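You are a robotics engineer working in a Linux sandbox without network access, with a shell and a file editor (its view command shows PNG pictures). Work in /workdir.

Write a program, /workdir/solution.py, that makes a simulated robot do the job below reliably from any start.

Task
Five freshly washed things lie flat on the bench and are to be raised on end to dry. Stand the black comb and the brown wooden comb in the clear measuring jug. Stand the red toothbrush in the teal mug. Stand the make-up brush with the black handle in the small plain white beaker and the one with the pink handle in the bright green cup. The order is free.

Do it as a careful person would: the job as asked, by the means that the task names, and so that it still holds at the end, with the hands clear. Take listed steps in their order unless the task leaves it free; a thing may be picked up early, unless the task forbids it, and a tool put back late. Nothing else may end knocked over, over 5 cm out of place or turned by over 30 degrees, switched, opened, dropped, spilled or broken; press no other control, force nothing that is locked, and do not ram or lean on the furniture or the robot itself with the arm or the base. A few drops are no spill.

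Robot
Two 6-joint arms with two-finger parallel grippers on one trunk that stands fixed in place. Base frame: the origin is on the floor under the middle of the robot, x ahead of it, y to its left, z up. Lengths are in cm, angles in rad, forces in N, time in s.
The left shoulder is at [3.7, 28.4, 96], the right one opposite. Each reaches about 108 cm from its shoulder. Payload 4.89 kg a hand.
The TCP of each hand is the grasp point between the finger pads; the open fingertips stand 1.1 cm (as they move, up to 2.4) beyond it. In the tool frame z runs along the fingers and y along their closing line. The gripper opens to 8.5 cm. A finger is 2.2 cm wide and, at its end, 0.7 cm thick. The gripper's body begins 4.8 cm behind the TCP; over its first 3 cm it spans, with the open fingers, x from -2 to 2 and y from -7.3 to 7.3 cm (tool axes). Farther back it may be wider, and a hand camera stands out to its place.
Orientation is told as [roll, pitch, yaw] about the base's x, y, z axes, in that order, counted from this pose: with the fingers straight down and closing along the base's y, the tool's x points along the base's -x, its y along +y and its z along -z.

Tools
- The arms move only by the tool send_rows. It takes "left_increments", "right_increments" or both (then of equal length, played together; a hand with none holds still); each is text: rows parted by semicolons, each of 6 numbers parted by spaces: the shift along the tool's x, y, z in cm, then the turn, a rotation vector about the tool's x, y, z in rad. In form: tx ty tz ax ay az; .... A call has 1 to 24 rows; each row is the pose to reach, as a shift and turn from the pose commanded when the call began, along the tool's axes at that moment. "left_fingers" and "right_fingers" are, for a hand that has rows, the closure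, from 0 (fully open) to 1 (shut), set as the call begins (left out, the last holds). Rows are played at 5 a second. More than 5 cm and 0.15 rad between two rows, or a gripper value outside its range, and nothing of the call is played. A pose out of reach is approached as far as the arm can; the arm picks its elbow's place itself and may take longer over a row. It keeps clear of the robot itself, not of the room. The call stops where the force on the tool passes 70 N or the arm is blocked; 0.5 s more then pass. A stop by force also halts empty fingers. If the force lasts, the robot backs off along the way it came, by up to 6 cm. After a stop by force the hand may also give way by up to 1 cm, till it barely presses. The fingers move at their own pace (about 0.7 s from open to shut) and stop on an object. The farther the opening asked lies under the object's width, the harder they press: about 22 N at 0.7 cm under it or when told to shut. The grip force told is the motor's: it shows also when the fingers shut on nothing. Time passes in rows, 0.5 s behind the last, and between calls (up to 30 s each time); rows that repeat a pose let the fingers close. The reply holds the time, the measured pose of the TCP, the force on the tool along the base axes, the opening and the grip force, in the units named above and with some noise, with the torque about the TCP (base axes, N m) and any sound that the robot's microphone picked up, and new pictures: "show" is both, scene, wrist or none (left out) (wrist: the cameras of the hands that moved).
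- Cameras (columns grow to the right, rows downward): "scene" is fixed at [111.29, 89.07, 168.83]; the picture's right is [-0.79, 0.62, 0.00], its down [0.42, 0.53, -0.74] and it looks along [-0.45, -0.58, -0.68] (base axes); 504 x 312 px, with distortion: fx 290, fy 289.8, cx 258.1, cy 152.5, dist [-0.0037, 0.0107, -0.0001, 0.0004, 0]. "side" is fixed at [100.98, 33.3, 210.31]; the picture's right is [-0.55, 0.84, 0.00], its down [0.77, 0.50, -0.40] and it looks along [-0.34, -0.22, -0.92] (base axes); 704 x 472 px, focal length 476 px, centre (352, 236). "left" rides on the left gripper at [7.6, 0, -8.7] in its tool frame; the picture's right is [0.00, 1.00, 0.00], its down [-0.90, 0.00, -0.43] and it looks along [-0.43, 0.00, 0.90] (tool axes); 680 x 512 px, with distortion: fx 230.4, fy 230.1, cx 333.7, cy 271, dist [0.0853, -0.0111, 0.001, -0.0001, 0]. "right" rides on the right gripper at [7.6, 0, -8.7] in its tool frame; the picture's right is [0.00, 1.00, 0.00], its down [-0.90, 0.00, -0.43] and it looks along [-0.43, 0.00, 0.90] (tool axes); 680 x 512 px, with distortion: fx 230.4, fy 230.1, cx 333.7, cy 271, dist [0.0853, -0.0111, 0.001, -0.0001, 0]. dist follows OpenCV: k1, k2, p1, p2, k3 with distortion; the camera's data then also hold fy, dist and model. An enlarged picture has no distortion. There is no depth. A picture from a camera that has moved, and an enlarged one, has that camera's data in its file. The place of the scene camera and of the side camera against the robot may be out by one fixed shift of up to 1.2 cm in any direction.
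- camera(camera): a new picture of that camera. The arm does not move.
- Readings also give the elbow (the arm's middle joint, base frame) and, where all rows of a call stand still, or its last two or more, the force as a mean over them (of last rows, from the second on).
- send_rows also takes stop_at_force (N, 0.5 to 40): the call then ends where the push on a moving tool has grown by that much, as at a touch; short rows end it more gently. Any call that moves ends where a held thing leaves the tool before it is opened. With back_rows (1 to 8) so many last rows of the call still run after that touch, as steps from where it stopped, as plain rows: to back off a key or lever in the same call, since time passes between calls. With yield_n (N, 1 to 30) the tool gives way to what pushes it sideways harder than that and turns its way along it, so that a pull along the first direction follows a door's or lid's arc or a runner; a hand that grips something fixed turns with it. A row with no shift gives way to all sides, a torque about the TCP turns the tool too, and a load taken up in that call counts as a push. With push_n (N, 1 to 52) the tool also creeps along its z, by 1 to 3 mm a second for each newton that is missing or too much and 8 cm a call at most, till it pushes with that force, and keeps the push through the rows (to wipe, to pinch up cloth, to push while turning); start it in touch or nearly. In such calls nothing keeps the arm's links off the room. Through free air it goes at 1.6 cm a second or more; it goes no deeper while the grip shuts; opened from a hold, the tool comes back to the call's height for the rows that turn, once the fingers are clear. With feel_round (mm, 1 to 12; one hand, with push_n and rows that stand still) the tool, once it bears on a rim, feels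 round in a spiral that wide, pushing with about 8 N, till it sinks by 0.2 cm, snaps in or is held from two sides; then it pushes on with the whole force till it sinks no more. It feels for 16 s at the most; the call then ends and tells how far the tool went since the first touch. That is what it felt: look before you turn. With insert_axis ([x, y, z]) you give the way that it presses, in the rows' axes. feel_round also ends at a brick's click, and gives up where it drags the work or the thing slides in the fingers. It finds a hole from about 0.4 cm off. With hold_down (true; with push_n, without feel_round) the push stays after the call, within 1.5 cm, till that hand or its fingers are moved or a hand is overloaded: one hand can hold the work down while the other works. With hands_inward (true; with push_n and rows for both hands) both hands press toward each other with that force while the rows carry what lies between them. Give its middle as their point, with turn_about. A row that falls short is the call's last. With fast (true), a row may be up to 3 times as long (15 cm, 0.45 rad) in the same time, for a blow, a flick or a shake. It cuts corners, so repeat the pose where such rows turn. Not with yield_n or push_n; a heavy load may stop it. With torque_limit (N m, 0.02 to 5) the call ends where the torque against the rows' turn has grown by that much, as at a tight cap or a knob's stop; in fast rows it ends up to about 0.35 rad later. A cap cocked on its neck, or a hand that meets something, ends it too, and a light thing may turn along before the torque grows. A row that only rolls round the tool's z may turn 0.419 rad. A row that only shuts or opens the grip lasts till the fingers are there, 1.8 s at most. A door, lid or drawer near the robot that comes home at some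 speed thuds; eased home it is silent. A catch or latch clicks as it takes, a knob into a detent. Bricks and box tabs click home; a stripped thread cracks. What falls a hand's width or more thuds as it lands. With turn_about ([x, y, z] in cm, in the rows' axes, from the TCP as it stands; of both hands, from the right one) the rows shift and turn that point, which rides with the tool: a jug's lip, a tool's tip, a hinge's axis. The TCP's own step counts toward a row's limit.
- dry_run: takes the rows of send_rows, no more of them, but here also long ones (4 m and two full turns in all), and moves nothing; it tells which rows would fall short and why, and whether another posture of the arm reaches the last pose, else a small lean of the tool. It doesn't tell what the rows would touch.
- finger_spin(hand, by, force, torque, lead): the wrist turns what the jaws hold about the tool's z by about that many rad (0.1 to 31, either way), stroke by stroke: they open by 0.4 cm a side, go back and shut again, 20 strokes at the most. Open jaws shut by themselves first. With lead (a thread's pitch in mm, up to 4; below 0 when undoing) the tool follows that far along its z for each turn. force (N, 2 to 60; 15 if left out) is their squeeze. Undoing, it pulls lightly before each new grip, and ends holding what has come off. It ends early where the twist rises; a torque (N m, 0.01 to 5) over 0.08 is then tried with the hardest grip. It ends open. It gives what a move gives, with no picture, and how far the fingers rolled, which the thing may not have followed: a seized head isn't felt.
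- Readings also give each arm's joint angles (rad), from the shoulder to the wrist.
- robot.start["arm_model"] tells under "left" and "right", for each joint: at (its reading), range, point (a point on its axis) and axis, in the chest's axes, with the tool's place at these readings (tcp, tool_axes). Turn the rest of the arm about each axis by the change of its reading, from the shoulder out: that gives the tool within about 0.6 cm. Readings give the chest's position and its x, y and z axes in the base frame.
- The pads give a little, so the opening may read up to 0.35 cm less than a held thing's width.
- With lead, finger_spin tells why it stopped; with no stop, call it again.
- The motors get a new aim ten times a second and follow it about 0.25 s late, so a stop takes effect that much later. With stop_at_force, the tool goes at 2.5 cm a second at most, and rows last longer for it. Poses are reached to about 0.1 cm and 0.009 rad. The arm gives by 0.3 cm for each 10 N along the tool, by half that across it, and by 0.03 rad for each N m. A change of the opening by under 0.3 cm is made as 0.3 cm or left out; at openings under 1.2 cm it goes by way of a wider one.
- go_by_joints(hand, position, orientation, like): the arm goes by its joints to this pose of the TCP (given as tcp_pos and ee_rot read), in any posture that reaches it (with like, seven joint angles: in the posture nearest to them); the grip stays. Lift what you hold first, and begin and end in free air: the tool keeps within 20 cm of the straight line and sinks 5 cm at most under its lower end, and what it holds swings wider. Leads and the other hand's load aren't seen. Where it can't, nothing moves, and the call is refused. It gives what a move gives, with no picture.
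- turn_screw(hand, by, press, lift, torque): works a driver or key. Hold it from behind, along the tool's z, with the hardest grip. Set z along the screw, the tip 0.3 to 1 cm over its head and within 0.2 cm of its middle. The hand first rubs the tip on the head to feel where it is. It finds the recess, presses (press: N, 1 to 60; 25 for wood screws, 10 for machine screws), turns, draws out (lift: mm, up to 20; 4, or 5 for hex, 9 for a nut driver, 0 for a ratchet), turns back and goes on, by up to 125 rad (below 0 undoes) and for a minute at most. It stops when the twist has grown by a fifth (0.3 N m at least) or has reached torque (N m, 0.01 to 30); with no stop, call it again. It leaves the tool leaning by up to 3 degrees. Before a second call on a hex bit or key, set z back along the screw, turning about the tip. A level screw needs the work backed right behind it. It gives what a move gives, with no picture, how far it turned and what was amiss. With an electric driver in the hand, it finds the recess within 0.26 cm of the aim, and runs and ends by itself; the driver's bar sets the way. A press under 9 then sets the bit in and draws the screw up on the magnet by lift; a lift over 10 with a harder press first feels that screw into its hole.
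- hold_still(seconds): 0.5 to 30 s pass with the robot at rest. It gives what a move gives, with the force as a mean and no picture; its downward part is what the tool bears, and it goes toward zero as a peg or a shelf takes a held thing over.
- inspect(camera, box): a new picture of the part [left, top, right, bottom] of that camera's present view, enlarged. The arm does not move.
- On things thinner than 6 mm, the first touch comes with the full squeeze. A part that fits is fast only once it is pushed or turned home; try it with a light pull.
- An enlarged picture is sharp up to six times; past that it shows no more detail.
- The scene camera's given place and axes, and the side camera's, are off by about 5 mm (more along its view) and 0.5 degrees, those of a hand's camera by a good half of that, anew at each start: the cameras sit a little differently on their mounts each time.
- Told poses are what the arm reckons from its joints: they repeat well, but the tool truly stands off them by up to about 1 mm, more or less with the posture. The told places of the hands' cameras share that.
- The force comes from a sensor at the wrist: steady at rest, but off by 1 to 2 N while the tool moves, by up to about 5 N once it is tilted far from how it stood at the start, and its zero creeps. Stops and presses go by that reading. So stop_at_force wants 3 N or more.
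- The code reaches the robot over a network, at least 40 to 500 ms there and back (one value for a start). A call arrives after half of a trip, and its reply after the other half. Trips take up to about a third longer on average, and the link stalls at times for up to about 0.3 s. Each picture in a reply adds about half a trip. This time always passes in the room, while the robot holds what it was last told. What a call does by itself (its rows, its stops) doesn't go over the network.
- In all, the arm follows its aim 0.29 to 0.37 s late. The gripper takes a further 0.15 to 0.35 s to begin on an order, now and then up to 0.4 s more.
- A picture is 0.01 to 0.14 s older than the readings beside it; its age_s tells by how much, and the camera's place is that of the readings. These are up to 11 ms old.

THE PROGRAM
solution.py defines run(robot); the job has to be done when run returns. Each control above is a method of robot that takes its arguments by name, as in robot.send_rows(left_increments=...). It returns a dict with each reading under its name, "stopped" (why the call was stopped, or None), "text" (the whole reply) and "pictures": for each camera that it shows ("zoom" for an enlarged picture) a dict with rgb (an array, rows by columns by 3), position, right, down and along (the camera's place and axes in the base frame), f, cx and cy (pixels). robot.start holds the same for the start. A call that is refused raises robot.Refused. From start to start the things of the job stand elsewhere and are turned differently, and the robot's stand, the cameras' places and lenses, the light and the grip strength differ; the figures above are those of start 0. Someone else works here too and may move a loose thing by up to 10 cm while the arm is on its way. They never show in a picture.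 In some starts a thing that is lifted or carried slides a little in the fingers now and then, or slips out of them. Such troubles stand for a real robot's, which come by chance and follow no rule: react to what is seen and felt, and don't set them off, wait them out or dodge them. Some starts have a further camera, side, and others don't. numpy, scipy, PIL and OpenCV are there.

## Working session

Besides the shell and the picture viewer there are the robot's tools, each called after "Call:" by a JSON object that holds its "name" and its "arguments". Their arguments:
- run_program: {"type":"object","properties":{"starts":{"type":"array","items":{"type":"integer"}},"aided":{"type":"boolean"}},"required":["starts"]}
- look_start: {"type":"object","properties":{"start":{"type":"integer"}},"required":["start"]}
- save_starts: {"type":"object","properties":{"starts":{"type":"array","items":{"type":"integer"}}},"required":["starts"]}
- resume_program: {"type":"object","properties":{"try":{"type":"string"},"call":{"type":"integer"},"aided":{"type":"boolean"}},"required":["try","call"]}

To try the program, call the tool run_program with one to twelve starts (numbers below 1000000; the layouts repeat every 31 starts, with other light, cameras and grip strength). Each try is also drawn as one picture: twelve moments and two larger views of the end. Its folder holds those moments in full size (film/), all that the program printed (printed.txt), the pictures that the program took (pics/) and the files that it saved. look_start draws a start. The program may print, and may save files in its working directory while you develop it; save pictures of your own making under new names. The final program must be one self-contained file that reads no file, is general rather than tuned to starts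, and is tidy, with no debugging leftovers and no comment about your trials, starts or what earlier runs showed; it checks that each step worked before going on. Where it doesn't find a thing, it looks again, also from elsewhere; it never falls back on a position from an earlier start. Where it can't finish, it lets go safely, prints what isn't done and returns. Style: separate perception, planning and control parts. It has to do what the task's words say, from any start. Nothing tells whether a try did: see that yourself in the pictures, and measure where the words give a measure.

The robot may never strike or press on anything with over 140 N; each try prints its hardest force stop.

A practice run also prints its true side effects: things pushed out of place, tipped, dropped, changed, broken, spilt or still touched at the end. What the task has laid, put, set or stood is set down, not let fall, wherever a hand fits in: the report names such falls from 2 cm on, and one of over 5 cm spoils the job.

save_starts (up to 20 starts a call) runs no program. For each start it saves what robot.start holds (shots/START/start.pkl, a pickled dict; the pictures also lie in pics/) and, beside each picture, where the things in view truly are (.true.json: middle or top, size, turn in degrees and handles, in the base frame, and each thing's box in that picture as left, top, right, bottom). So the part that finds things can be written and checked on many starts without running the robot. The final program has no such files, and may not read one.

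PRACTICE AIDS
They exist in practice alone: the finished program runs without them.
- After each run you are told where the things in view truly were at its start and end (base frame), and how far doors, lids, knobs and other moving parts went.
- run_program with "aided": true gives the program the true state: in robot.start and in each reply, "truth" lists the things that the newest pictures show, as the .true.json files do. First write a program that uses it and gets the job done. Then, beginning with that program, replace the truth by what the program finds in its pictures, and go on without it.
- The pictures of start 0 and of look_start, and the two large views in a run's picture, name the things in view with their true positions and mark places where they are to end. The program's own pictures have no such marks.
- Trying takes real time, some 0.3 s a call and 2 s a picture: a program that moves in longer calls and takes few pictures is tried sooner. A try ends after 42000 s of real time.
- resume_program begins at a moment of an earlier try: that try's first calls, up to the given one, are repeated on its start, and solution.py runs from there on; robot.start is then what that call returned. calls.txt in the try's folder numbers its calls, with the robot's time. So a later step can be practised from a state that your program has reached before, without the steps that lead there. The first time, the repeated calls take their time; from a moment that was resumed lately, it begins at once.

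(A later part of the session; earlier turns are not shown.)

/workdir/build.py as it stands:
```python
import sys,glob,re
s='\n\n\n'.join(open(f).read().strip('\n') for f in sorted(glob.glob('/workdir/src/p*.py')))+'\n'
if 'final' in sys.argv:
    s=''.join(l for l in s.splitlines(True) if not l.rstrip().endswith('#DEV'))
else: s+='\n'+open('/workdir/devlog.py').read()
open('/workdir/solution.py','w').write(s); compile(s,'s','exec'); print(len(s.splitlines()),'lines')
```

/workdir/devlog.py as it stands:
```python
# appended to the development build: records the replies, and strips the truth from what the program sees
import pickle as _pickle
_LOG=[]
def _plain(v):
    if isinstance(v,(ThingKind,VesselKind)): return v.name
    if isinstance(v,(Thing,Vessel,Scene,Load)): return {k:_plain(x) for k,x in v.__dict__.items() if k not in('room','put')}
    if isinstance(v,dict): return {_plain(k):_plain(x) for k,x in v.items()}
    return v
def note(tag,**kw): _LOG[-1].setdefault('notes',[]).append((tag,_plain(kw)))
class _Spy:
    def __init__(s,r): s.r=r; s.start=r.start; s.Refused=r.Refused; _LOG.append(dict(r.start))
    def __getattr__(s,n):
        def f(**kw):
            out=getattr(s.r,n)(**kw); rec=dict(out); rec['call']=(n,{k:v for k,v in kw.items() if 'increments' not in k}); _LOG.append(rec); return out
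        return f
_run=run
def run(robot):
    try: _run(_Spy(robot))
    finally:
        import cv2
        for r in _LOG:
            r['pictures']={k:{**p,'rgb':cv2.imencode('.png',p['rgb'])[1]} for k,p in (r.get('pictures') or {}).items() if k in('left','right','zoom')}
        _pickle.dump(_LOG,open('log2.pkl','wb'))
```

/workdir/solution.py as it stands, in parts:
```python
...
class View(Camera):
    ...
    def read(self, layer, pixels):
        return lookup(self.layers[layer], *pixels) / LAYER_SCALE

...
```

```bash
cd /workdir; cat src/p4_control.py src/p5_job.py
```

```text
# ======================================================================================
# Control
# ======================================================================================

MOST_ROWS = 24
SETTLING_ROWS = 2
TURN_PER_CM = 0.03          # a turn of this many rad takes as long as a shift of 1 cm
FREE, LADEN, CAREFUL, CREEP = 3.4, 2.2, 0.5, 0.08   # paces, in cm per row
BUMP, TOUCH = 7.0, 4.0      # forces that end a careful move and a feeling move


class Setback(Exception):
    """A step did not work out."""


class Blocked(Setback):
    """A hand did not get where it was to go."""


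def paced(path, pace):
    """A path's poses, one for each row of the given pace, with a gentle start and end."""
    turns = Rotation.from_matrix(path[:, :3, :3])
    steps = np.maximum(np.linalg.norm(np.diff(path[:, :3, 3], axis=0), axis=1),
                       (turns[:-1].inv() * turns[1:]).magnitude() / TURN_PER_CM)
    marks = np.r_[0, np.cumsum(steps + 1e-6)]
    weights = np.r_[0.5, np.ones(int(marks[-1] / pace)), 0.5]
    at = np.minimum(marks[-1] * np.cumsum(weights) / weights.sum(), marks[-1])
    positions = np.stack([np.interp(at, marks, path[:, axis, 3]) for axis in range(3)], -1)
    return frame(positions, Slerp(marks, turns)(at).as_matrix())


class Hands:
    """Plays paths of tool poses on the robot and keeps its newest reading."""

    def __init__(self, robot):
        self.robot, self.reading = robot, robot.start

    def pose(self, hand):
        return tool_pose(self.reading, hand)

    def opening(self, hand):
        return float(np.clip(self.reading[hand + "_grip_width"], 0, JAW_MAX))

    def pictures(self, hands):
        self.play({hand: self.pose(hand)[None] for hand in hands}, show="wrist")
        return self.reading

    def play(self, poses, **options):
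        for hand, path in poses.items():
            local = np.linalg.inv(self.pose(hand)) @ path
            rows = np.c_[local[:, :3, 3], Rotation.from_matrix(local[:, :3, :3]).as_rotvec()]
            options[hand + "_increments"] = "; ".join(" ".join(f"{value:.4f}" for value in row) for row in rows)
        try:
            self.reading = self.robot.send_rows(**options)
        except self.robot.Refused as refusal:
            raise Blocked(f"a move was refused: {refusal}") from refusal

    def follow(self, paths, pace, **options):
        """Move hands through their poses, together; tell whether they got through without a stop."""
        paths = {hand: paced(np.array([self.pose(hand), *path]), pace) for hand, path in paths.items()}
        count = max(map(len, paths.values()))
        for rows in np.array_split(np.arange(count), -(-count // (MOST_ROWS - SETTLING_ROWS))):
            rows = np.r_[rows, [rows[-1]] * SETTLING_ROWS]
            self.play({hand: path[np.minimum(rows, len(path) - 1)] for hand, path in paths.items()}, **options)
            if self.reading["stopped"] or any(self.distance(hand, path[min(rows[-1], len(path) - 1)]) > 1.5
                                              for hand, path in paths.items()):
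                return False
        return True

    def distance(self, hand, pose):
        return float(np.linalg.norm(self.pose(hand)[:3, 3] - pose[:3, 3]))

    def is_at(self, hand, pose):
        return self.distance(hand, pose) < 0.3 and np.allclose(self.pose(hand)[:3, :3], pose[:3, :3], atol=0.02)

    def move(self, hand, pose, pace, **options):
        return self.follow({hand: [pose]}, pace, **options)

    def set_jaws(self, hand, opening):
        if abs(self.opening(hand) - opening) > 0.25:
            self.play({hand: np.array([self.pose(hand)] * 5)}, **{hand + "_fingers": 1 - opening / JAW_MAX})

# ======================================================================================
# The job
# ======================================================================================

def look_pose(x, y, z, tilt=0.0, yaw=0.0):
    return frame([x, y, z], turn([0, -tilt, 0]) @ turn(yaw * UP) @ TOOL_DOWN)


SURVEY = (
    {"left": look_pose(68, 10, 120), "right": look_pose(68, -62, 120)},
    {"left": look_pose(68, 36, 120), "right": look_pose(68, -36, 120)},
    {"left": look_pose(68, 62, 120), "right": look_pose(68, -10, 120)},
    {"left": look_pose(89, 52, 116, 0.35, -1.57), "right": look_pose(86, -11, 116, 0.4, 1.57)},
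    {"left": look_pose(87, 15, 116, 0.4, -1.57), "right": look_pose(89, -48, 116, 0.35, 1.57)},
)
PARKED = {"left": look_pose(55, 58, 122), "right": look_pose(55, -58, 122)}
ALOFT = 112.0               # from this height on a hand is over all that stands in the job
MOST_TRIES = 8              # for each thing
TRIES_IN_A_ROW = 2          # after so many the other things have their turn
MOST_LOOKS = 4              # for each approach


def other(hand):
    return HANDS[1 - HANDS.index(hand)]


class Job:
    def __init__(self, robot):
        self.hands = Hands(robot)
        self.arms = {hand: Arm(robot.start, hand) for hand in HANDS}
        self.mounts = {}        # of the cameras
        self.scene = None
        self.load = None
        self.felt = False       # whether a hand has felt for the bench's height
        self.places = {}        # over which each thing was last known to be
        self.strayed = set()    # vessels that were noticed away from their places
        self.tries = dict.fromkeys(THINGS, 0)

    # ---- Getting about ----

    def body(self, hand):
        return body_spheres(self.arms[hand], self.hands.pose(hand), self.hands.opening(hand))

    def load_of(self, hand):
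        return self.load if self.load and self.load.hand == hand else None

    def bulk(self, hand, pose):
        """Spheres that fill an arm, its hand and its load at a pose."""
        body, load = body_spheres(self.arms[hand], pose, self.hands.opening(hand)), self.load_of(hand)
        return np.vstack([body, carried(pose, load.spheres())]) if load else body

    def obstacles(self, hand, others=()):
        """What a hand has to keep clear of; the other hand counts where it is and at the given poses."""
        poses = [self.hands.pose(other(hand)), *others]
        return Obstacles(self.scene, None, [self.bulk(other(hand), pose) + [0, 0, 0, 3.0] for pose in poses])

    def way(self, hand, goal):
        """A hand's path to a goal, and its crowding."""
        start, opening = self.hands.pose(hand), self.hands.opening(hand)
        return route(self.obstacles(hand), self.arms[hand], start, goal, opening, self.load_of(hand))

    def travel(self, hand, goal, limit=CRAMPED):
        if self.hands.is_at(hand, goal):
            return
        path, crowding = self.way(hand, goal)
        if crowding > 2: print('  crowded way', hand, round(crowding, 1), limit)  #DEV
        if crowding > limit:
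            raise Blocked(f"the {hand} hand has no clear way")
        arrived = self.hands.follow({hand: path}, LADEN if self.load_of(hand) else FREE)
        self.check_grip()
        if not arrived:
            print('  held up', hand, self.hands.reading['stopped'], [l[:150] for l in self.hands.reading['text'].split('\n') if 'short' in l])  #DEV
            raise Blocked(f"the {hand} hand was held up on its way")

    def go_looking(self, options):
        """Bring a hand to the cheapest of the (cost, pose, hand) options that it has a roomy way to; give that hand."""
        for _, pose, hand in sorted(options, key=lambda option: option[0]):
            with suppress(Blocked):
                self.hands.set_jaws(hand, JAW_MAX)
                self.travel(hand, pose, ROOMY)
                return hand
        return None

    def feel(self, hand, poses, pace=CAREFUL, force=BUMP):
        """Move with a light touch; tell whether the hand got through."""
        arrived = self.hands.follow({hand: poses}, pace, stop_at_force=force)
        self.check_grip()
        if not arrived and force >= BUMP:
            print('  bump', hand, self.hands.pose(hand)[:3, 3].round(1), round(self.hands.distance(hand, poses[-1]), 1))  #DEV
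            self.scene.bumps.append(self.hands.pose(hand))
        return arrived

    def check_grip(self):
        load = self.load
        if load:
            self.places[load.kind] = Thing(load.kind, self.hands.pose(load.hand) @ load.hold).middle
            if self.hands.opening(load.hand) < min(0.5 * load.width, 0.25):
                self.load = None
                note('slip', hand=load.hand, kind=load.kind)  #DEV
                raise Setback("it slipped out of the fingers")

    def withdraw(self, hand):
        """Draw an empty hand back along its fingers."""
        pose = self.hands.pose(hand)
        self.hands.move(hand, self.arms[hand].within_reach(backed(pose, 2.5)), CAREFUL)
        self.hands.move(hand, self.arms[hand].within_reach(backed(pose, HOVER)), LADEN)

    def park(self):
        """Bring both hands straight up and then aside."""
        for hand in sorted(HANDS, key=lambda hand: self.hands.distance(hand, PARKED[hand])):
            pose = self.hands.pose(hand)
            with suppress(Blocked):
                self.travel(hand, self.arms[hand].within_reach(shifted(pose, max(ALOFT - pose[2, 3], 0) * UP)))
            self.travel(hand, PARKED[hand])
            self.hands.set_jaws(hand, JAW_MAX)

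    # ---- Looking ----

    def look(self, *hands):
        reading = self.hands.pictures(hands)
        note('look', hands=hands, scene=self.scene, load=self.load)  #DEV
        self.check_grip()
        views = [View(reading, hand, self.mounts[hand]) for hand in hands]
        for view, hand in zip(views, hands):
            view.mask(self.body(other(hand)), 0.2)
        return views

    def look_around(self, place, hands=HANDS, count=3):
        """Near views of a place from several sides, taken by whichever of the given hands gets there best."""
        views = []
        for _ in range(count):
            eyes = [view.eye for view in views]
            hand = self.go_looking([(*look, hand) for hand in hands for look in plan_looks(
                self.obstacles(hand), self.arms[hand], place, self.body(other(hand)), eyes)])
            views += self.look(hand) if hand else []
        return views

    def sweep(self):
        """Views of the whole bench from above."""
        readings = [] if self.mounts else [self.hands.reading]
        for poses in SURVEY:
            self.hands.follow({hand: [pose] for hand, pose in poses.items()}, FREE)
            readings.append(self.hands.pictures(HANDS))
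            note('sweep')  #DEV
        self.hands.follow({hand: [pose] for hand, pose in PARKED.items()}, FREE)
        self.mounts = self.mounts or {hand: camera_mount(readings, hand) for hand in HANDS}
        return [View(reading, hand, self.mounts[hand]) for reading in readings[-len(SURVEY):] for hand in HANDS]

    def survey(self):
        """Find all vessels and things anew; what does not show clearly is looked for from nearer."""
        if self.scene:
            self.park()
        views = self.sweep()
        if not self.scene:
            height = bench_height(views)
            self.scene = Scene(height, bench_outline(views, height))
        scene = self.scene
        scene.take_in(views)
        scene.map_clutter(views)
        print('survey', round(scene.height, 2), [round(v.score, 2) for v in scene.vessels.values()], [(k.name[:7], round(t.score, 2), int(scene.stands(k))) for k, t in scene.things.items()])  #DEV
        for kind in THINGS:
            thing = scene.things.get(kind)
            if kind in self.places and not scene.stands(kind) and not (thing and thing.score > PLAINLY_SEEN):
                place = (thing.middle if thing else self.places[kind]) * [1, 1, 0] + scene.height * UP
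                scene.seek_fallen(self.look_around(place + 3 * UP) or views, kind, place)
                print('  fallen', kind.name, kind in scene.things and (scene.things[kind].score, scene.things[kind].middle.round(1), scene.things[kind].pose[:3, 0].round(2)))  #DEV
                self.park()
        if scene.missing():
            for place in scene.spread():
                views += self.look_around(place, count=2)
                self.park()
            scene.take_in(views, scene.missing())
        self.places.update({kind: thing.middle for kind, thing in scene.things.items()})

    def feel_bench(self, hand="right", opening=3.0):
        """Correct the height of the bench by a light touch on a bare part of it."""
        hands, scene, self.felt = self.hands, self.scene, True
        pose = plan_probe(self.obstacles(hand), self.arms[hand], opening)
        hands.set_jaws(hand, opening)
        self.travel(hand, shifted(pose, 3 * UP))
        self.feel(hand, [shifted(pose, UP)])
        # A first stop may be a false one, so the touch is made twice.
        if not any([self.feel(hand, [shifted(pose, -1.5 * UP)], CREEP, TOUCH) for _ in range(2)]):
            print('  probe', pose[:2, 3], round(lowest_pad(hands.pose(hand), hands.opening(hand)) + PAD_GIVE, 2))  #DEV
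            scene.raise_by(lowest_pad(hands.pose(hand), hands.opening(hand)) + PAD_GIVE - scene.height)
        self.withdraw(hand)

    def mind_vessels(self, views):
        """Break off a step if the views plainly show that a vessel has been moved."""
        for kind, vessel in self.scene.vessels.items():
            found = kind not in self.strayed and best_of([vessel_near(views, vessel)], VESSEL_PLAINLY_SEEN)
            if found and found.offset(vessel) > 2.5:
                self.strayed.add(kind)
                self.scene.vessels[kind] = replace(found, handles=vessel.handles)
                raise Setback(f"the {kind.name} has been moved")

    def sight(self, hand, thing):
        """Where a thing is now, as a hand's camera shows it."""
        scene, views = self.scene, self.look(hand)
        self.mind_vessels(views)
        seen = scene.seek_near(views, thing)
        if not seen:
            raise Setback("it is no longer where it was")
        self.places[thing.kind] = seen.middle
        if seen.offset(thing) > 0.8 or seen.score < 0.7: print('  sight', round(seen.score, 2), round(seen.offset(thing), 1))  #DEV
        return seen

    # ---- Taking ----

    def approach(self, kind, detours):
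        """Bring a hand's open pads round a thing, following it if it is moved; give the plan."""
        hands, scene = self.hands, self.scene
        for attempt in range(MOST_LOOKS):
            thing, plan = scene.things[kind], plan_move(scene, self.arms, kind, detours)
            if not plan or (plan.cost > AWKWARD and self.tries[kind] <= TRIES_IN_A_ROW):
                raise Setback("no hand can get at it well")
            if plan.cost > 12 or not plan.for_standing: print('  plan', kind.name, plan.hand, plan.style.round(2), plan.for_standing, round(plan.cost))  #DEV
            hand = plan.hand
            self.travel(other(hand), PARKED[other(hand)])
            hands.set_jaws(hand, kind.width(plan.grip) + JAW_PLAY)
            self.travel(hand, self.arms[hand].within_reach(backed(plan.grasp(thing, scene.height), HOVER)))
            seen = self.sight(hand, thing)
            if seen.offset(thing) > 1.5:
                continue
            grasp = plan.grasp(seen, scene.height)
            hands.move(hand, backed(grasp, 4), LADEN)
            try:
                if self.feel(hand, [shifted(grasp, UP)]) and self.sight(hand, seen).offset(seen) < 1.2 \
                        and self.touch_down(plan, kind, 0.3 + 0.2 * attempt):
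                    return plan
            except Setback:
                self.withdraw(hand)
                raise
            self.withdraw(hand)
        raise Setback("the hand did not get round it")

    def touch_down(self, plan, kind, allowance):
        """Lower the pads until they rest beside a thing; tell whether they got deep enough round it."""
        hands, scene, hand = self.hands, self.scene, plan.hand
        grasp = plan.grasp(scene.things[kind], scene.height)
        on_bench = lowest_pad(grasp, hands.opening(hand)) < scene.height + 0.4
        hands.move(hand, shifted(grasp, 0.5 * UP), CAREFUL)
        for _ in range(2):
            self.feel(hand, [shifted(grasp, -0.7 * on_bench * UP)], CREEP, TOUCH)
            rise = lowest_pad(hands.pose(hand), hands.opening(hand)) + PAD_GIVE - scene.height  #DEV
            self.log += f" t{rise:+.2f}"  #DEV
            if hands.pose(hand)[2, 3] < grasp[2, 3] + allowance:
                if on_bench:
                    hands.move(hand, shifted(hands.pose(hand), 0.14 * UP), CREEP)
                return True
        scene.bumps.append(hands.pose(hand))
        return False

    def take(self, kind, detours):
        """Pinch a thing and lift it clear; give the plan."""
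        hands, scene = self.hands, self.scene
        plan = self.approach(kind, detours)
        hand = plan.hand
        hands.set_jaws(hand, 0)
        thing, pose = scene.things[kind], hands.pose(hand)
        load = pinched(hand, thing, pose, plan.grip)
        if not max(0.25, load.width - 0.7) < hands.opening(hand) < load.width + 0.7:
            print('  width', hands.opening(hand))  #DEV
            scene.bumps.append(pose)
            hands.set_jaws(hand, load.width + JAW_PLAY)
            self.withdraw(hand)
            raise Setback("the fingers missed it")
        self.load = load
        del scene.things[kind]
        scene.put.discard(kind)
        self.feel(hand, [shifted(pose, 1.5 * UP)])
        for vessel in scene.vessels.values():
            if np.linalg.norm(thing.ends - vessel.centre, axis=1).min() < vessel.kind.base:
                self.feel(hand, [shifted(pose, (vessel.kind.height + OVER_RIM) * UP)])
        self.travel(hand, self.arms[hand].within_reach(shifted(hands.pose(hand), 3 * UP)))
        return plan

    # ---- Putting ----

    def post_watcher(self, goal):
        """Bring the idle hand's camera to where it sees the held thing go to its goal."""
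        hand, watcher = self.load.hand, other(self.load.hand)
        over, there = goal.tool(self.load, goal.entry), goal.tool(self.load)
        poses = [*self.way(hand, over)[0][::3], over, there, backed(there, HOVER)]
        screens = np.vstack([body_spheres(self.arms[hand], pose, self.load.width) for pose in poses[-3:]])
        target = goal.pose[:3, 3] + (goal.entry - 1) * UP
        looks = plan_looks(self.obstacles(watcher, poses), self.arms[watcher], target, screens, facing=over[:3, 1])
        if not looks or looks[0][0] > 10: print('  watcher', looks and round(looks[0][0], 1))  #DEV
        self.go_looking([(*look, watcher) for look in looks])

    def hold_is_steady(self, views):
        """Tell whether the held thing still sits in the fingers as was thought; if not, note how it does."""
        load, tool = self.load, self.hands.pose(self.load.hand)
        seen = best_of([refit_held(views, load, tool, self.scene.vessels.values())], HELD_SEEN)
        self.log += f" h{seen.score if seen else 0:.2f} {seen.offset(Thing(load.kind, tool @ load.hold)) if seen else 0:.1f}"  #DEV
        if not seen or seen.offset(Thing(load.kind, tool @ load.hold)) < 1.0:
            return True
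        self.load = replace(load, hold=np.linalg.inv(tool) @ seen.pose)
        return False

    def vessel_is_there(self, views, trusted):
        """Tell whether the held thing's vessel stands where it did; if it does not show, whether it is trusted to."""
        load = self.load
        vessel = self.scene.vessels[load.kind.vessel]
        for view in views:
            view.mask(carried(self.hands.pose(load.hand), load.spheres()), 0.3)
        found = vessel_near(views, vessel)
        self.log += f" v{found.score if found else 0:.2f} {found.offset(vessel) if found else 0:.1f}"  #DEV
        return found.offset(vessel) < 1.2 if found else trusted

    def refind_vessel(self):
        kind = self.load.kind.vessel
        vessel = self.scene.vessels[kind]
        views = self.look_around(vessel.centre + vessel.kind.height / 2 * UP, [other(self.load.hand)])
        self.scene.seek_vessel(views, kind)
        if kind not in self.scene.vessels:
            self.scene.vessels[kind] = vessel
            raise Setback(f"the {kind.name} is no longer where it was")
        print('  vessel moved', (self.scene.vessels[kind].centre - vessel.centre).round(1), self.scene.vessels[kind].score)  #DEV

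    def lower(self, goal, views, trusted):
        """Lower the held thing to its goal while its vessel stays in place; tell whether it got there."""
        hand, tool = self.load.hand, partial(goal.tool, self.load)
        if not (self.vessel_is_there(views, trusted) and self.feel(hand, [tool(goal.entry - OVER_RIM - 2)])):
            return False
        if not self.vessel_is_there(self.look(*HANDS), trusted):
            return False
        if not self.feel(hand, [tool(0.8)]):
            return self.hands.distance(hand, tool(0.8)) < 1.2
        self.feel(hand, [shifted(tool(), 0.5 * UP)])
        self.feel(hand, [tool()], CREEP, TOUCH)
        return True

    def insert(self):
        """Bring the held thing over its vessel and down to the floor, watching both."""
        hand, kind, refound = self.load.hand, self.load.kind, False
        for _ in range(MOST_LOOKS):
            goals = standing_goals(kind, self.scene.vessels[kind.vessel])
            goal = plan_placing(Obstacles(self.scene), self.arms[hand], self.load, goals)
            if not goal:
                raise Setback("it cannot be stood up as it is held")
            self.post_watcher(goal)
            over = goal.tool(self.load, goal.entry)
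            try:
                self.travel(hand, over, ROOMY)
            except Blocked:
                self.travel(other(hand), PARKED[other(hand)])
                self.travel(hand, over)
                self.post_watcher(goal)
            views = self.look(*HANDS)
            if self.hold_is_steady(views):
                if self.lower(goal, views, refound):
                    return
                self.feel(hand, [over])
                self.refind_vessel()
                refound = True
        raise Setback("it did not go in")

    def let_go(self):
        load, self.load = self.load, None
        self.scene.things[load.kind] = Thing(load.kind, self.hands.pose(load.hand) @ load.hold)
        self.hands.set_jaws(load.hand, load.width + JAW_PLAY)
        self.withdraw(load.hand)

    def lay_down(self):
        """Put the held thing flat on a free part of the bench."""
        load, hand = self.load, self.load.hand
        self.travel(other(hand), PARKED[other(hand)])
        obstacles = self.obstacles(hand)
        goals = lying_goals(obstacles, self.arms, load.kind, self.places[load.kind])
        goal = plan_placing(obstacles, self.arms[hand], load, goals)
        if not goal:
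            raise Setback("there is no room to lay it down")
        self.travel(hand, goal.tool(load, goal.entry))
        if self.feel(hand, [goal.tool(load, 0.8)]):
            self.feel(hand, [goal.tool(load, -0.2)], CREEP, TOUCH)
        self.let_go()
        self.scene.things[load.kind].score = 1.0

    def stand(self, kind):
        """Stand one thing in its vessel, and see that it stands."""
        scene, detours = self.scene, 0
        self.log = kind.name[:7]  #DEV
        while not self.take(kind, detours).for_standing:
            self.lay_down()
            detours += 1
            if detours > 2:
                raise Setback("it cannot be taken near its head")
        self.insert()
        self.let_go()
        scene.put.add(kind)
        if not scene.seek_standing(self.look(*HANDS), kind):
            raise Setback("it does not show in its vessel")
        print(self.log, 'st %.2f' % scene.things[kind].score)  #DEV

    def free_hands(self):
        """Get rid of a load gently: on a free place if that can be done, else on whatever is under it."""
        if self.load:
            with suppress(Setback):
                self.lay_down()
        if self.load:
            pose = self.hands.pose(self.load.hand)
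            down = shifted(pose, (self.scene.height - pose[2, 3]) * UP)
            self.hands.move(self.load.hand, down, CAREFUL, stop_at_force=TOUCH)
            self.let_go()

    def work(self):
        """Stand up what can be stood up, until a survey finds nothing more to do."""
        tries, surveyed = self.tries, False
        for _ in range(3 * MOST_TRIES * len(THINGS)):
            try:
                if not surveyed:
                    self.free_hands()
                    self.survey()
                    surveyed, fresh = True, True
                if not self.felt:
                    self.feel_bench()
                waiting = [kind for kind in THINGS if kind in self.scene.things and kind.vessel in self.scene.vessels
                           and not self.scene.stands(kind) and tries[kind] < MOST_TRIES]
                if not waiting:
                    if fresh:
                        return
                    surveyed = False
                    continue
                kind, fresh = min(waiting, key=lambda kind: tries[kind] // TRIES_IN_A_ROW), False
                tries[kind] += 1
                self.stand(kind)
            except Setback as setback:
                print(getattr(self, 'log', ''))  #DEV
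                print(f"Setback: {setback}. Looking at the bench again.")
                surveyed = False

    def finish(self):
        """Leave the hands empty and clear; give the things that were not seen standing."""
        if not self.scene:
            return THINGS
        for step in (self.free_hands, self.park):
            try:
                step()
            except Setback as setback:
                print(f"The hands may not be clear: {setback}.")
        return [kind for kind in THINGS if not self.scene.stands(kind)]


def run(robot):
    job = Job(robot)
    try:
        job.work()
    except Exception as error:      # whatever has gone wrong, the hands still have to be emptied
        import traceback; traceback.print_exc()  #DEV
        print(f"The work was broken off: {error!r}.")
    undone = job.finish()
    for kind in undone:
        print(f"Not done: the {kind.name} is not seen standing in the {kind.vessel.name}.")
    if not undone:
        print("All five things are seen standing in their vessels.")
```

```bash
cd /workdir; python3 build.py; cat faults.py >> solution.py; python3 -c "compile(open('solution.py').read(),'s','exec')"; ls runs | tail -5
```

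```text
2025 lines
028_start1020
028_start1021
028_start1022
028_start1023
029_start1018
```

```bash
cd /workdir; cat src/p3_planning.py
```

```text
# ======================================================================================
# Planning
# ======================================================================================

ROLL_LIMIT = 2.9            # of the last joint, either way
TILT_LIMIT = np.radians(68)  # of the tool from straight down
FAR = 5.0                   # gaps beyond this do not matter
UNMAPPED = 3.5              # by so much a thin or wood-coloured rim may stand out of the clutter's map
HOVER = 9.0                 # how far back along the fingers a grasp is begun
JAW_PLAY = 1.7              # how much wider than a thing the jaws stand open
OVER_RIM = 2.5              # how high over the rim a foot waits before it goes in
DETOUR = 9.0                # the cost of laying a thing down elsewhere to take it anew
ROOMY, CRAMPED = 2.0, 9.0   # the crowding of a way that is well clear, and of one that is not taken
AWKWARD = 16.0              # a plan that costs more than this is put off
HOPELESS = 40.0             # a plan that costs more than this is not carried out
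BEST_LEAN = 0.48            # of the fingers over the head of a thing that is to be stood up


class Arm:
    """One arm with its elbow up; its measures come from the robot's own model."""

    def __init__(self, start, hand):
        model = start["arm_model"][hand]
        base, _, _, elbow, wrist, fork, flange, tcp = np.array([*model["point"], model["tcp"]])
        _, across, _, _, _, link, pointing = np.array(model["axis"])
        self.base = base + start["chest position"]
        self.upper = np.linalg.norm(np.cross(elbow - base, across))
        self.fore = np.linalg.norm(wrist - elbow)
        self.offset = (fork - base) @ across
        self.link = abs((flange - fork) @ link)
        self.hand = abs((tcp - fork) @ pointing)

    def wrist(self, positions, pointing):
        """The wrist's centre and the directions of the shoulder's axis and of the wrist's link."""
        centre = positions - self.hand * pointing
        x, y, _ = np.moveaxis(centre - self.base, -1, 0)
        bearing = np.arctan2(y, x) - np.arcsin(self.offset / np.maximum(np.hypot(x, y), 20))
        across = heading(bearing + np.pi / 2)
        return centre, across, unit(np.cross(pointing, across))

    def span(self, positions, pointing):
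        """The line from the shoulder to the forearm's end."""
        centre, across, link = self.wrist(positions, pointing)
        return centre - self.link * link - self.offset * across - self.base

    def slack(self, poses):
        """How much farther the arm could stretch."""
        return self.upper + self.fore - np.linalg.norm(self.span(poses[..., :3, 3], poses[..., :3, 2]), axis=-1)

    def roll(self, poses):
        link = self.wrist(poses[..., :3, 3], poses[..., :3, 2])[2]
        return np.arctan2((link * poses[..., :3, 1]).sum(-1), -(link * poses[..., :3, 0]).sum(-1))

    def poses(self, positions, pointing, roll):
        """Tool poses from the fingers' direction and the last joint's angle."""
        link = self.wrist(positions, pointing)[2]
        x = -(np.cos(roll)[..., None] * link + np.sin(roll)[..., None] * np.cross(pointing, link))
        return frame(positions, np.stack([x, np.cross(pointing, x), pointing], -1))

    def within_reach(self, poses):
        """The poses, drawn level toward the shoulder where the arm would be stretched out."""
        span = self.span(poses[..., :3, 3], poses[..., :3, 2])
        most = np.sqrt(np.maximum((self.upper + self.fore - 0.7) ** 2 - span[..., 2:] ** 2, 0))
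        level = span * [1, 1, 0]
        return shifted(poses, -unit(level) * np.maximum(np.linalg.norm(level, axis=-1, keepdims=True) - most, 0))

    def strain(self, poses):
        """A cost that rises steeply toward the ends of the arm's range."""
        tilt = np.arccos(np.clip(-poses[..., 2, 2], -1, 1))
        margins = [self.slack(poses) - 0.5, (ROLL_LIMIT - abs(self.roll(poses))) / 0.08, (TILT_LIMIT - tilt) / 0.15]
        return sum(np.where(margin < 0, 1e3, 3 * np.exp(-abs(margin))) for margin in margins)

    def spheres(self, poses):
        """Spheres that fill the arm, from the shoulder to the wrist."""
        pointing = poses[..., :3, 2]
        centre, across, link = self.wrist(poses[..., :3, 3], pointing)
        span = self.span(poses[..., :3, 3], pointing)
        length = np.linalg.norm(span, axis=-1, keepdims=True)
        along = np.minimum((length ** 2 + self.upper ** 2 - self.fore ** 2) / (2 * length), self.upper)
        elbow = self.base + unit(span) * along + np.cross(unit(span), across) * np.sqrt(self.upper ** 2 - along ** 2)
        end, fork = self.base + span, centre - self.link * link
        return np.concatenate([chain(self.base + self.offset * across, elbow + self.offset * across, 6.5, 6),
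                               chain(elbow, end, 4.5, 9), chain(end - 0.15 * (fork - end), fork, 4.4, 4),
                               chain(fork - 2 * link, centre, 4.4, 4),
                               chain(centre - 2 * pointing, centre + 7 * pointing, 4.3, 3)], -2)


def body_spheres(arm, pose, opening):
    """Spheres that fill an arm and its hand."""
    return np.vstack([arm.spheres(pose), carried(pose, hand_spheres(opening))])


def wall_distance(vessel, points):
    """How far points lie from a vessel's wall."""
    kind = vessel.kind
    radius = np.linalg.norm(points[..., :2] - vessel.centre[:2], axis=-1) - kind.base + kind.wall / 2
    rise, flare = points[..., 2] - vessel.centre[2], kind.rim - kind.base
    share = np.clip((radius * flare + rise * kind.height) / (flare ** 2 + kind.height ** 2), 0, 1)
    return np.hypot(radius - share * flare, rise - share * kind.height) - kind.wall / 2


class Obstacles:
    """Everything that a hand, its arm and its load have to keep clear of."""

    def __init__(self, scene, but=None, more=()):
        self.scene = scene
        self.groups = [vessel.fittings() for vessel in scene.vessels.values() if vessel.handles]
        self.groups += [thing.spheres() for thing in scene.things.values() if thing.kind is not but]
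        self.groups += list(more)

    def gaps(self, spheres):
        """The least gap of each set of spheres (..., n, 4) to what has a known shape."""
        centres, radii = spheres[..., :3], spheres[..., 3]
        gaps = np.full(radii.shape, FAR)
        for vessel in self.scene.vessels.values():
            gaps = np.minimum(gaps, wall_distance(vessel, centres) - radii)
        for group in self.groups:
            low, high = (group[:, :3] - group[:, 3:]).min(0), (group[:, :3] + group[:, 3:]).max(0)
            near = np.maximum(low - centres, centres - high).max(-1) < gaps + radii
            gaps[near] = np.minimum(gaps[near], (cdist(centres[near], group[:, :3]) - group[:, 3]).min(1) - radii[near])
        return gaps.min(-1)

    def crowding(self, spheres, grounded=False):
        """A cost of being near things. The clutter's shape is only roughly known, so it counts softly."""
        cost = 10 * np.exp(-self.gaps(spheres) / 0.6)
        cost += 6 * np.exp(-np.minimum((self.scene.clutter(spheres[..., :3]) - spheres[..., 3]).min(-1), FAR) / 0.8)
        if not grounded:
            cost += 10 * np.exp(-((spheres[..., 2] - spheres[..., 3]).min(-1) - self.scene.height) / 0.4)
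        return cost

    def wariness(self, poses):
        """A cost of going again where a hand has bumped into something or shut on nothing."""
        knuckles = backed(poses, 4)[..., :3, 3]
        return sum((15 * np.exp(-(np.linalg.norm(knuckles - backed(bump, 4)[:3, 3], axis=-1) / 2.5) ** 2)
                    for bump in self.scene.bumps), np.zeros(poses.shape[:-2]))

    def cost(self, arm, poses, opening, load=None, load_weight=1.0):
        """The crowding of each tool pose."""
        cost = self.crowding(carried(poses, pad_spheres(opening)), grounded=True)
        for spheres in (carried(poses, gripper_spheres(opening)), carried(poses, CAMERA_SPHERES), arm.spheres(poses)):
            cost += self.crowding(spheres)
        if load:
            cost += load_weight * self.crowding(carried(poses, load.spheres()), grounded=True)
        return cost


def route(obstacles, arm, start, goal, opening, load=None):
    """A path of tool poses that goes up, across and down, as low as is well clear; and its crowding."""
    ends = np.array([start, goal])
    share = np.r_[np.zeros(8), np.linspace(0, 1, 40), np.ones(8)]
    lifted = np.r_[np.linspace(0, 1, 8, endpoint=False), np.ones(40), np.linspace(1, 0, 9)[1:]]
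    blend = np.c_[1 - share, share]
    direct, pointing, roll = blend @ ends[:, :3, 3], unit(blend @ ends[:, :3, 2]), blend @ arm.roll(ends)
    options = []
    for extra in (None, 0, 4, 8, 13, 19, 26):
        rise = 0 if extra is None else lifted * (ends[:, 2, 3].max() + extra - direct[:, 2])
        path = arm.within_reach(arm.poses(direct + np.multiply.outer(rise, UP), pointing, roll))
        path[[0, -1]] = ends
        crowding = obstacles.cost(arm, path, opening, load)
        added = np.max(crowding - np.where(share < 0.5, crowding[0], crowding[-1]) * (1 - lifted))
        options.append((10 * added + 0.1 * np.max(rise) + crowding.mean(), added, path))
        if added < 0.1:
            break
    _, added, path = min(options, key=lambda option: option[0])
    return path, added


def backed(poses, distance):
    """The poses drawn back along the fingers."""
    return shifted(poses, -distance * poses[..., :3, 2])


# ---- Where to put a thing ------------------------------------------------------------

@dataclass
class Goal:
    """A pose, or a stack of poses, to bring a thing to: down from entry above it, then across by press."""
    pose: np.ndarray
    press: np.ndarray
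    cost: np.ndarray
    entry: float

    def __getitem__(self, index):
        return Goal(self.pose[index], self.press[index], self.cost[index], self.entry)

    def tool(self, load, height=None):
        """The tool's pose at the goal or, given a height, on the way down to it."""
        face = np.diag([1.0, -1, -1, 1]) if load.hold[2, 2] > 0 else np.eye(4)
        tool = self.pose @ face @ np.linalg.inv(load.hold)
        return tool if height is None else shifted(tool, height * UP - self.press)


def standing_goals(kind, vessel):
    """Ways to lean a thing on a vessel's rim, steeply enough for its foot not to skid."""
    shape = vessel.kind
    spins = [0] if kind.flat else [0, -0.4, 0.4, -0.8, 0.8]
    bearing, lean, spin, gap = combos(compass(15), np.radians([10, 13, 16, 19]), spins, [0.2, 0.9]).T
    out, depth = heading(bearing), shape.height - shape.floor
    foot = shape.rim - shape.wall - 0.8 - depth * np.tan(lean)
    poses = leaning_poses(kind, vessel, np.c_[out[:, :2] * foot[:, None], bearing, spin, gap])
    cost = 3 * gap + (spin / 0.6) ** 2 + 15 * abs(lean - np.radians(11))
    return Goal(poses, out * (np.maximum(foot, 0.6) * (gap < 0.5))[:, None], cost, depth + OVER_RIM)


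def lying_goals(obstacles, arms, kind, place):
    """Ways to lay a thing flat near a place: in the open, off the bench's edge, handy for standing it up next."""
    scene = obstacles.scene
    x, y, angle = combos(np.arange(-32, 33, 4), np.arange(-32, 33, 4), compass(30)).T
    rows = np.c_[x + place[0], y + place[1], 0 * x + scene.height + kind.level + 0.1, angle, 0 * x + kind.slope]
    poses = lying_poses(kind, rows, 1)
    margin = inset(scene.outline, transform(poses, np.array([[0, 0, 0], [kind.length, 0, 0]]))).min(1)
    good = margin > 4
    head = kind.grips[0]
    room = np.vstack([chain([0, 0, 0], [kind.length, 0, 0], 2.5, 8), chain([head + 4, -5, 9], [head + 4, 5, 9], 4, 3)])
    around = carried(poses[good], room)
    cost = obstacles.crowding(around, grounded=True)
    cost += 5 * ramp((scene.clutter(around[..., :3]) - around[..., 3]).min(-1), UNMAPPED + 1, 0)
    cost += (0.06 * np.hypot(x, y) + 10 * np.exp(-margin.clip(0) / 5))[good]
    grasps = poses[good] @ frame([head, 0, 1], turn([0, BEST_LEAN, 0]) @ TOOL_DOWN)
    mouth = frame(scene.vessels[kind.vessel].mouth, TOOL_DOWN)
    cost += np.min([arm.strain(grasps) + max(-arm.slack(mouth) - 8, 0) for arm in arms.values()], 0).clip(0, 12)
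    return Goal(poses[good], np.zeros((good.sum(), 3)), cost, 3.0)[np.argsort(cost)[:300]]


def plan_placing(obstacles, arm, load, goals):
    """The best of the goals for a held thing, with its whole cost; or None."""
    def strain(goals):
        return np.max([arm.strain(goals.tool(load, height)) for height in (None, goals.entry)], 0) \
            + arm.strain(arm.within_reach(backed(goals.tool(load), HOVER)))

    def crowding_there(goals):
        down = np.array([goals.tool(load, height) for height in np.linspace(0, goals.entry, 7)])
        return obstacles.cost(arm, goals.tool(load), load.width + JAW_PLAY) + obstacles.wariness(down).max(0) / 2

    def crowding_on_the_way(goals):
        down = np.array([goals.tool(load, height) for height in np.linspace(0, goals.entry, 5)])
        away = np.array([backed(goals.tool(load), distance) for distance in (3, 6, HOVER)])
        return obstacles.cost(arm, down, load.width, load, 0.3).max(0) \
            + obstacles.cost(arm, away, load.width + JAW_PLAY).max(0)

    for added, kept in ((strain, 300), (crowding_there, 40), (crowding_on_the_way, 1)):
        if not len(goals.cost):
            return None
        goals = replace(goals, cost=goals.cost + added(goals))
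        goals = goals[np.argsort(goals.cost)[:min(kept, (goals.cost < HOPELESS).sum())]]
    return goals[0] if len(goals.cost) else None


# ---- How to take a thing -------------------------------------------------------------

def grasp_styles(thing, for_standing):
    """Rows of (grip's place, lean over the head, roll about the thing, camera's turn), and a cost of each."""
    kind = thing.kind
    if abs(thing.pose[2, 0]) > 0.6:
        rolls = [0, 180] if kind.flat else np.arange(-180, 180, 30)
    else:
        rolls = np.arange(-kind.roll, kind.roll + 1, 6)
    if for_standing:
        grips, leans = kind.grips, [0, 12, 20, 28, 36, 44]
    else:
        pad = np.array([-1.3, 0, 1.3])
        grips = [x for x in np.arange(1.5, kind.length - 1.4, 1.5) if np.ptp(kind.width(x + pad)) < 0.4]
        leans = [-45, -30, -15, 0, 15, 30, 45]
    rows = combos(grips, np.radians(leans), np.radians(rolls), [0, np.pi])
    grip, lean, roll, camera = rows.T
    cost = (roll / 0.17) ** 2 * (abs(thing.pose[2, 0]) <= 0.6)
    if for_standing:
        return rows, cost + ((lean - BEST_LEAN) / 0.3) ** 2 + 2.5 * (camera > 0)
    return rows, cost + (lean / 0.6) ** 2 + ((grip - kind.length / 2) / 5) ** 2


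def grasp_poses(thing, styles, floor):
    """Tool poses that pinch a thing across its width, with the pads as far round it as the floor allows."""
    kind, (grip, lean, roll, camera) = thing.kind, styles.T
    along = thing.pose[:3, 0]
    side = thing.pose[:3, 1] * (1 if thing.pose[2, 2] > 0 else -1) if kind.flat else unit(np.cross(UP, along))
    axes = np.stack([along, side, np.cross(along, side)], -1) @ turn(roll[:, None] * [1, 0, 0]) \
        @ turn(lean[:, None] * [0, 1, 0]) @ TOOL_DOWN @ turn(camera[:, None] * UP)
    width = kind.width(grip)
    overhang = abs(axes[:, 2, 0]) * PAD_HALF_WIDTH + abs(axes[:, 2, 1]) * ((width + JAW_PLAY) / 2 + PAD_THICKNESS)
    depth = np.minimum((thing.point(grip)[:, 2] - floor - overhang) / np.maximum(-axes[:, 2, 2], 0.1), 1.0)
    half = PAD_HALF_WIDTH / np.cos(lean)
    covered = np.clip((depth + 0.2) / np.maximum(abs(np.sin(lean)), 1e-3), -half, half)
    centres = thing.point(grip + np.sign(lean) * (covered - half) / 2)
    centres += np.outer(np.mean(kind.edges(grip), 0), thing.pose[:3, 1])
    return frame(centres - axes[:, :, 2] * (fingertip(width) - depth)[:, None], axes)


def lowest_pad(tool, opening):
    corners = combos([-1, 1], [-1, 1], [1]) * [PAD_HALF_WIDTH, opening / 2 + PAD_THICKNESS, fingertip(opening)]
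    return transform(tool, corners)[:, 2].min()


def pinched(hand, thing, tool, grip):
    """The load that a thing makes once the pads have centred it between them."""
    kind, hold = thing.kind, np.linalg.inv(tool) @ thing.pose
    along = unit(hold[:3, 0] * [1, 0, 1])
    across = np.array([0, np.sign(hold[1, 1] if kind.flat else -along[0]), 0])
    foot = (hold[:3, 3] + grip * hold[:3, 0]) * [1, 0, 1] - grip * along - np.mean(kind.edges(grip)) * across
    axes = np.stack([along, across, np.cross(along, across)], -1)
    return Load(hand, kind, frame(foot, axes), float(kind.width(grip)))


@dataclass
class Plan:
    hand: str
    style: np.ndarray       # a row of grasp_styles
    for_standing: bool      # else the thing is only moved to a place with more room
    cost: float

    @property
    def grip(self):
        return self.style[0]

    def grasp(self, thing, floor):
        return grasp_poses(thing, self.style[None], floor)[0]


def plan_grasp(obstacles, arms, thing, goals, for_standing):
    """The hand and grasp that serve best both to take a thing and to bring it to a goal, or None."""
    floor = obstacles.scene.height
    styles, liking = grasp_styles(thing, for_standing)
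    tools, widths = grasp_poses(thing, styles, floor), thing.kind.width(styles[:, 0])
    stages = np.array([backed(tools, distance) for distance in (0, 3, 6, HOVER)])
    liking += obstacles.wariness(stages).max(0)
    plans = []
    for hand, arm in arms.items():
        cost = liking + arm.strain(stages[:2]).max(0) + 1e3 * (abs(arm.roll(stages[-1])) > ROLL_LIMIT)
        for width in np.unique(widths[cost < HOPELESS]):
            these = (widths == width) & (cost < HOPELESS)
            cost[these] += obstacles.cost(arm, arm.within_reach(stages[:, these]), width + JAW_PLAY).max(0)
        plans += [Plan(hand, styles[i], for_standing, cost[i]) for i in np.flatnonzero(cost < HOPELESS)]
    best = None
    for plan in sorted(plans, key=lambda plan: plan.cost)[:24]:
        if best and plan.cost + goals.cost.min() + 1 > best.cost:
            break
        load = pinched(plan.hand, thing, plan.grasp(thing, floor), plan.grip)
        goal = plan_placing(obstacles, arms[plan.hand], load, goals)
        if goal and plan.cost + goal.cost < (best.cost if best else HOPELESS):
            best = replace(plan, cost=plan.cost + goal.cost)
    return best


def plan_move(scene, arms, kind, detours):
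    """The best way to go on with a thing: straight to its vessel, or first to a place with more room."""
    thing, obstacles = scene.things[kind], Obstacles(scene, kind)
    direct = plan_grasp(obstacles, arms, thing, standing_goals(kind, scene.vessels[kind.vessel]), True)
    margin = DETOUR * (1 + detours)
    if direct and direct.cost < margin + 3:
        return direct
    detour = plan_grasp(obstacles, arms, thing, lying_goals(obstacles, arms, kind, thing.middle), False)
    return detour if not direct or (detour and detour.cost + margin < direct.cost) else direct


# ---- Where to feel and look from -----------------------------------------------------

def plan_probe(obstacles, arm, opening):
    """A tool pose whose pads rest on a bare and roomy part of the bench."""
    scene = obstacles.scene
    places = level_grid(3.0, scene.height + fingertip(opening)).reshape(-1, 3)
    poses = frame(places[inset(scene.outline, places) > 5], TOOL_DOWN)
    poses = poses[arm.slack(poses) > 3]
    aside = abs(poses[:, 1, 3] - arm.base[1])
    return poses[np.argmin(obstacles.cost(arm, poses, opening) + arm.strain(poses) + 0.002 * aside)]


def plan_looks(obstacles, arm, target, screens, eyes=(), facing=UP * 0):
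    """A few roomy tool poses, each after its cost, whose camera sees a point past the screening spheres.

    They keep away from eyes that have looked already, and look along the line of facing if they can.
    """
    bearing, pitch, distance, roll = combos(compass(20), np.radians([38, 52, 66, 80]),
                                            [28, 35, 43], [-1.5, 0, 1.5]).T
    sight = heading(bearing) * np.cos(pitch)[:, None] - UP * np.sin(pitch)[:, None]
    eye = target - distance[:, None] * sight
    poses = arm.poses(eye - CAMERA_PLACE[2] * sight, sight, roll)
    poses = shifted(poses, eye - transform(poses, CAMERA_PLACE[None])[:, 0])
    cost = arm.strain(poses) + ((pitch - 0.95) / 0.4) ** 2 + (distance - 28) / 8 + 0.2 * abs(roll)
    cost += 6 * (np.linalg.norm(facing) - abs(sight @ facing)) + np.maximum(abs(eye[:, 1] - arm.base[1]) - 55, 0) / 4
    for used in eyes:
        cost += 12 * np.exp(-(np.linalg.norm(eye - used, axis=1) / 16) ** 2)
    good = np.argsort(cost)[:200]
    poses, cost = poses[good], cost[good]
    for spheres in (carried(poses, hand_spheres(JAW_MAX)), arm.spheres(poses)):
        cost += obstacles.crowding(spheres + [0, 0, 0, 2.5])
    if len(screens):
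        lines = chain(eye[good], target - 7 * sight[good], 0, 12)[..., :3]
        gaps = (cdist(lines.reshape(-1, 3), screens[:, :3]) - screens[:, 3]).reshape(len(good), -1).min(1)
        cost += 6 * ramp(gaps, 5, 0)
    return [(cost[i], poses[i]) for i in peaks(eye[good], -cost, 5, 8.0) if cost[i] < HOPELESS]
```

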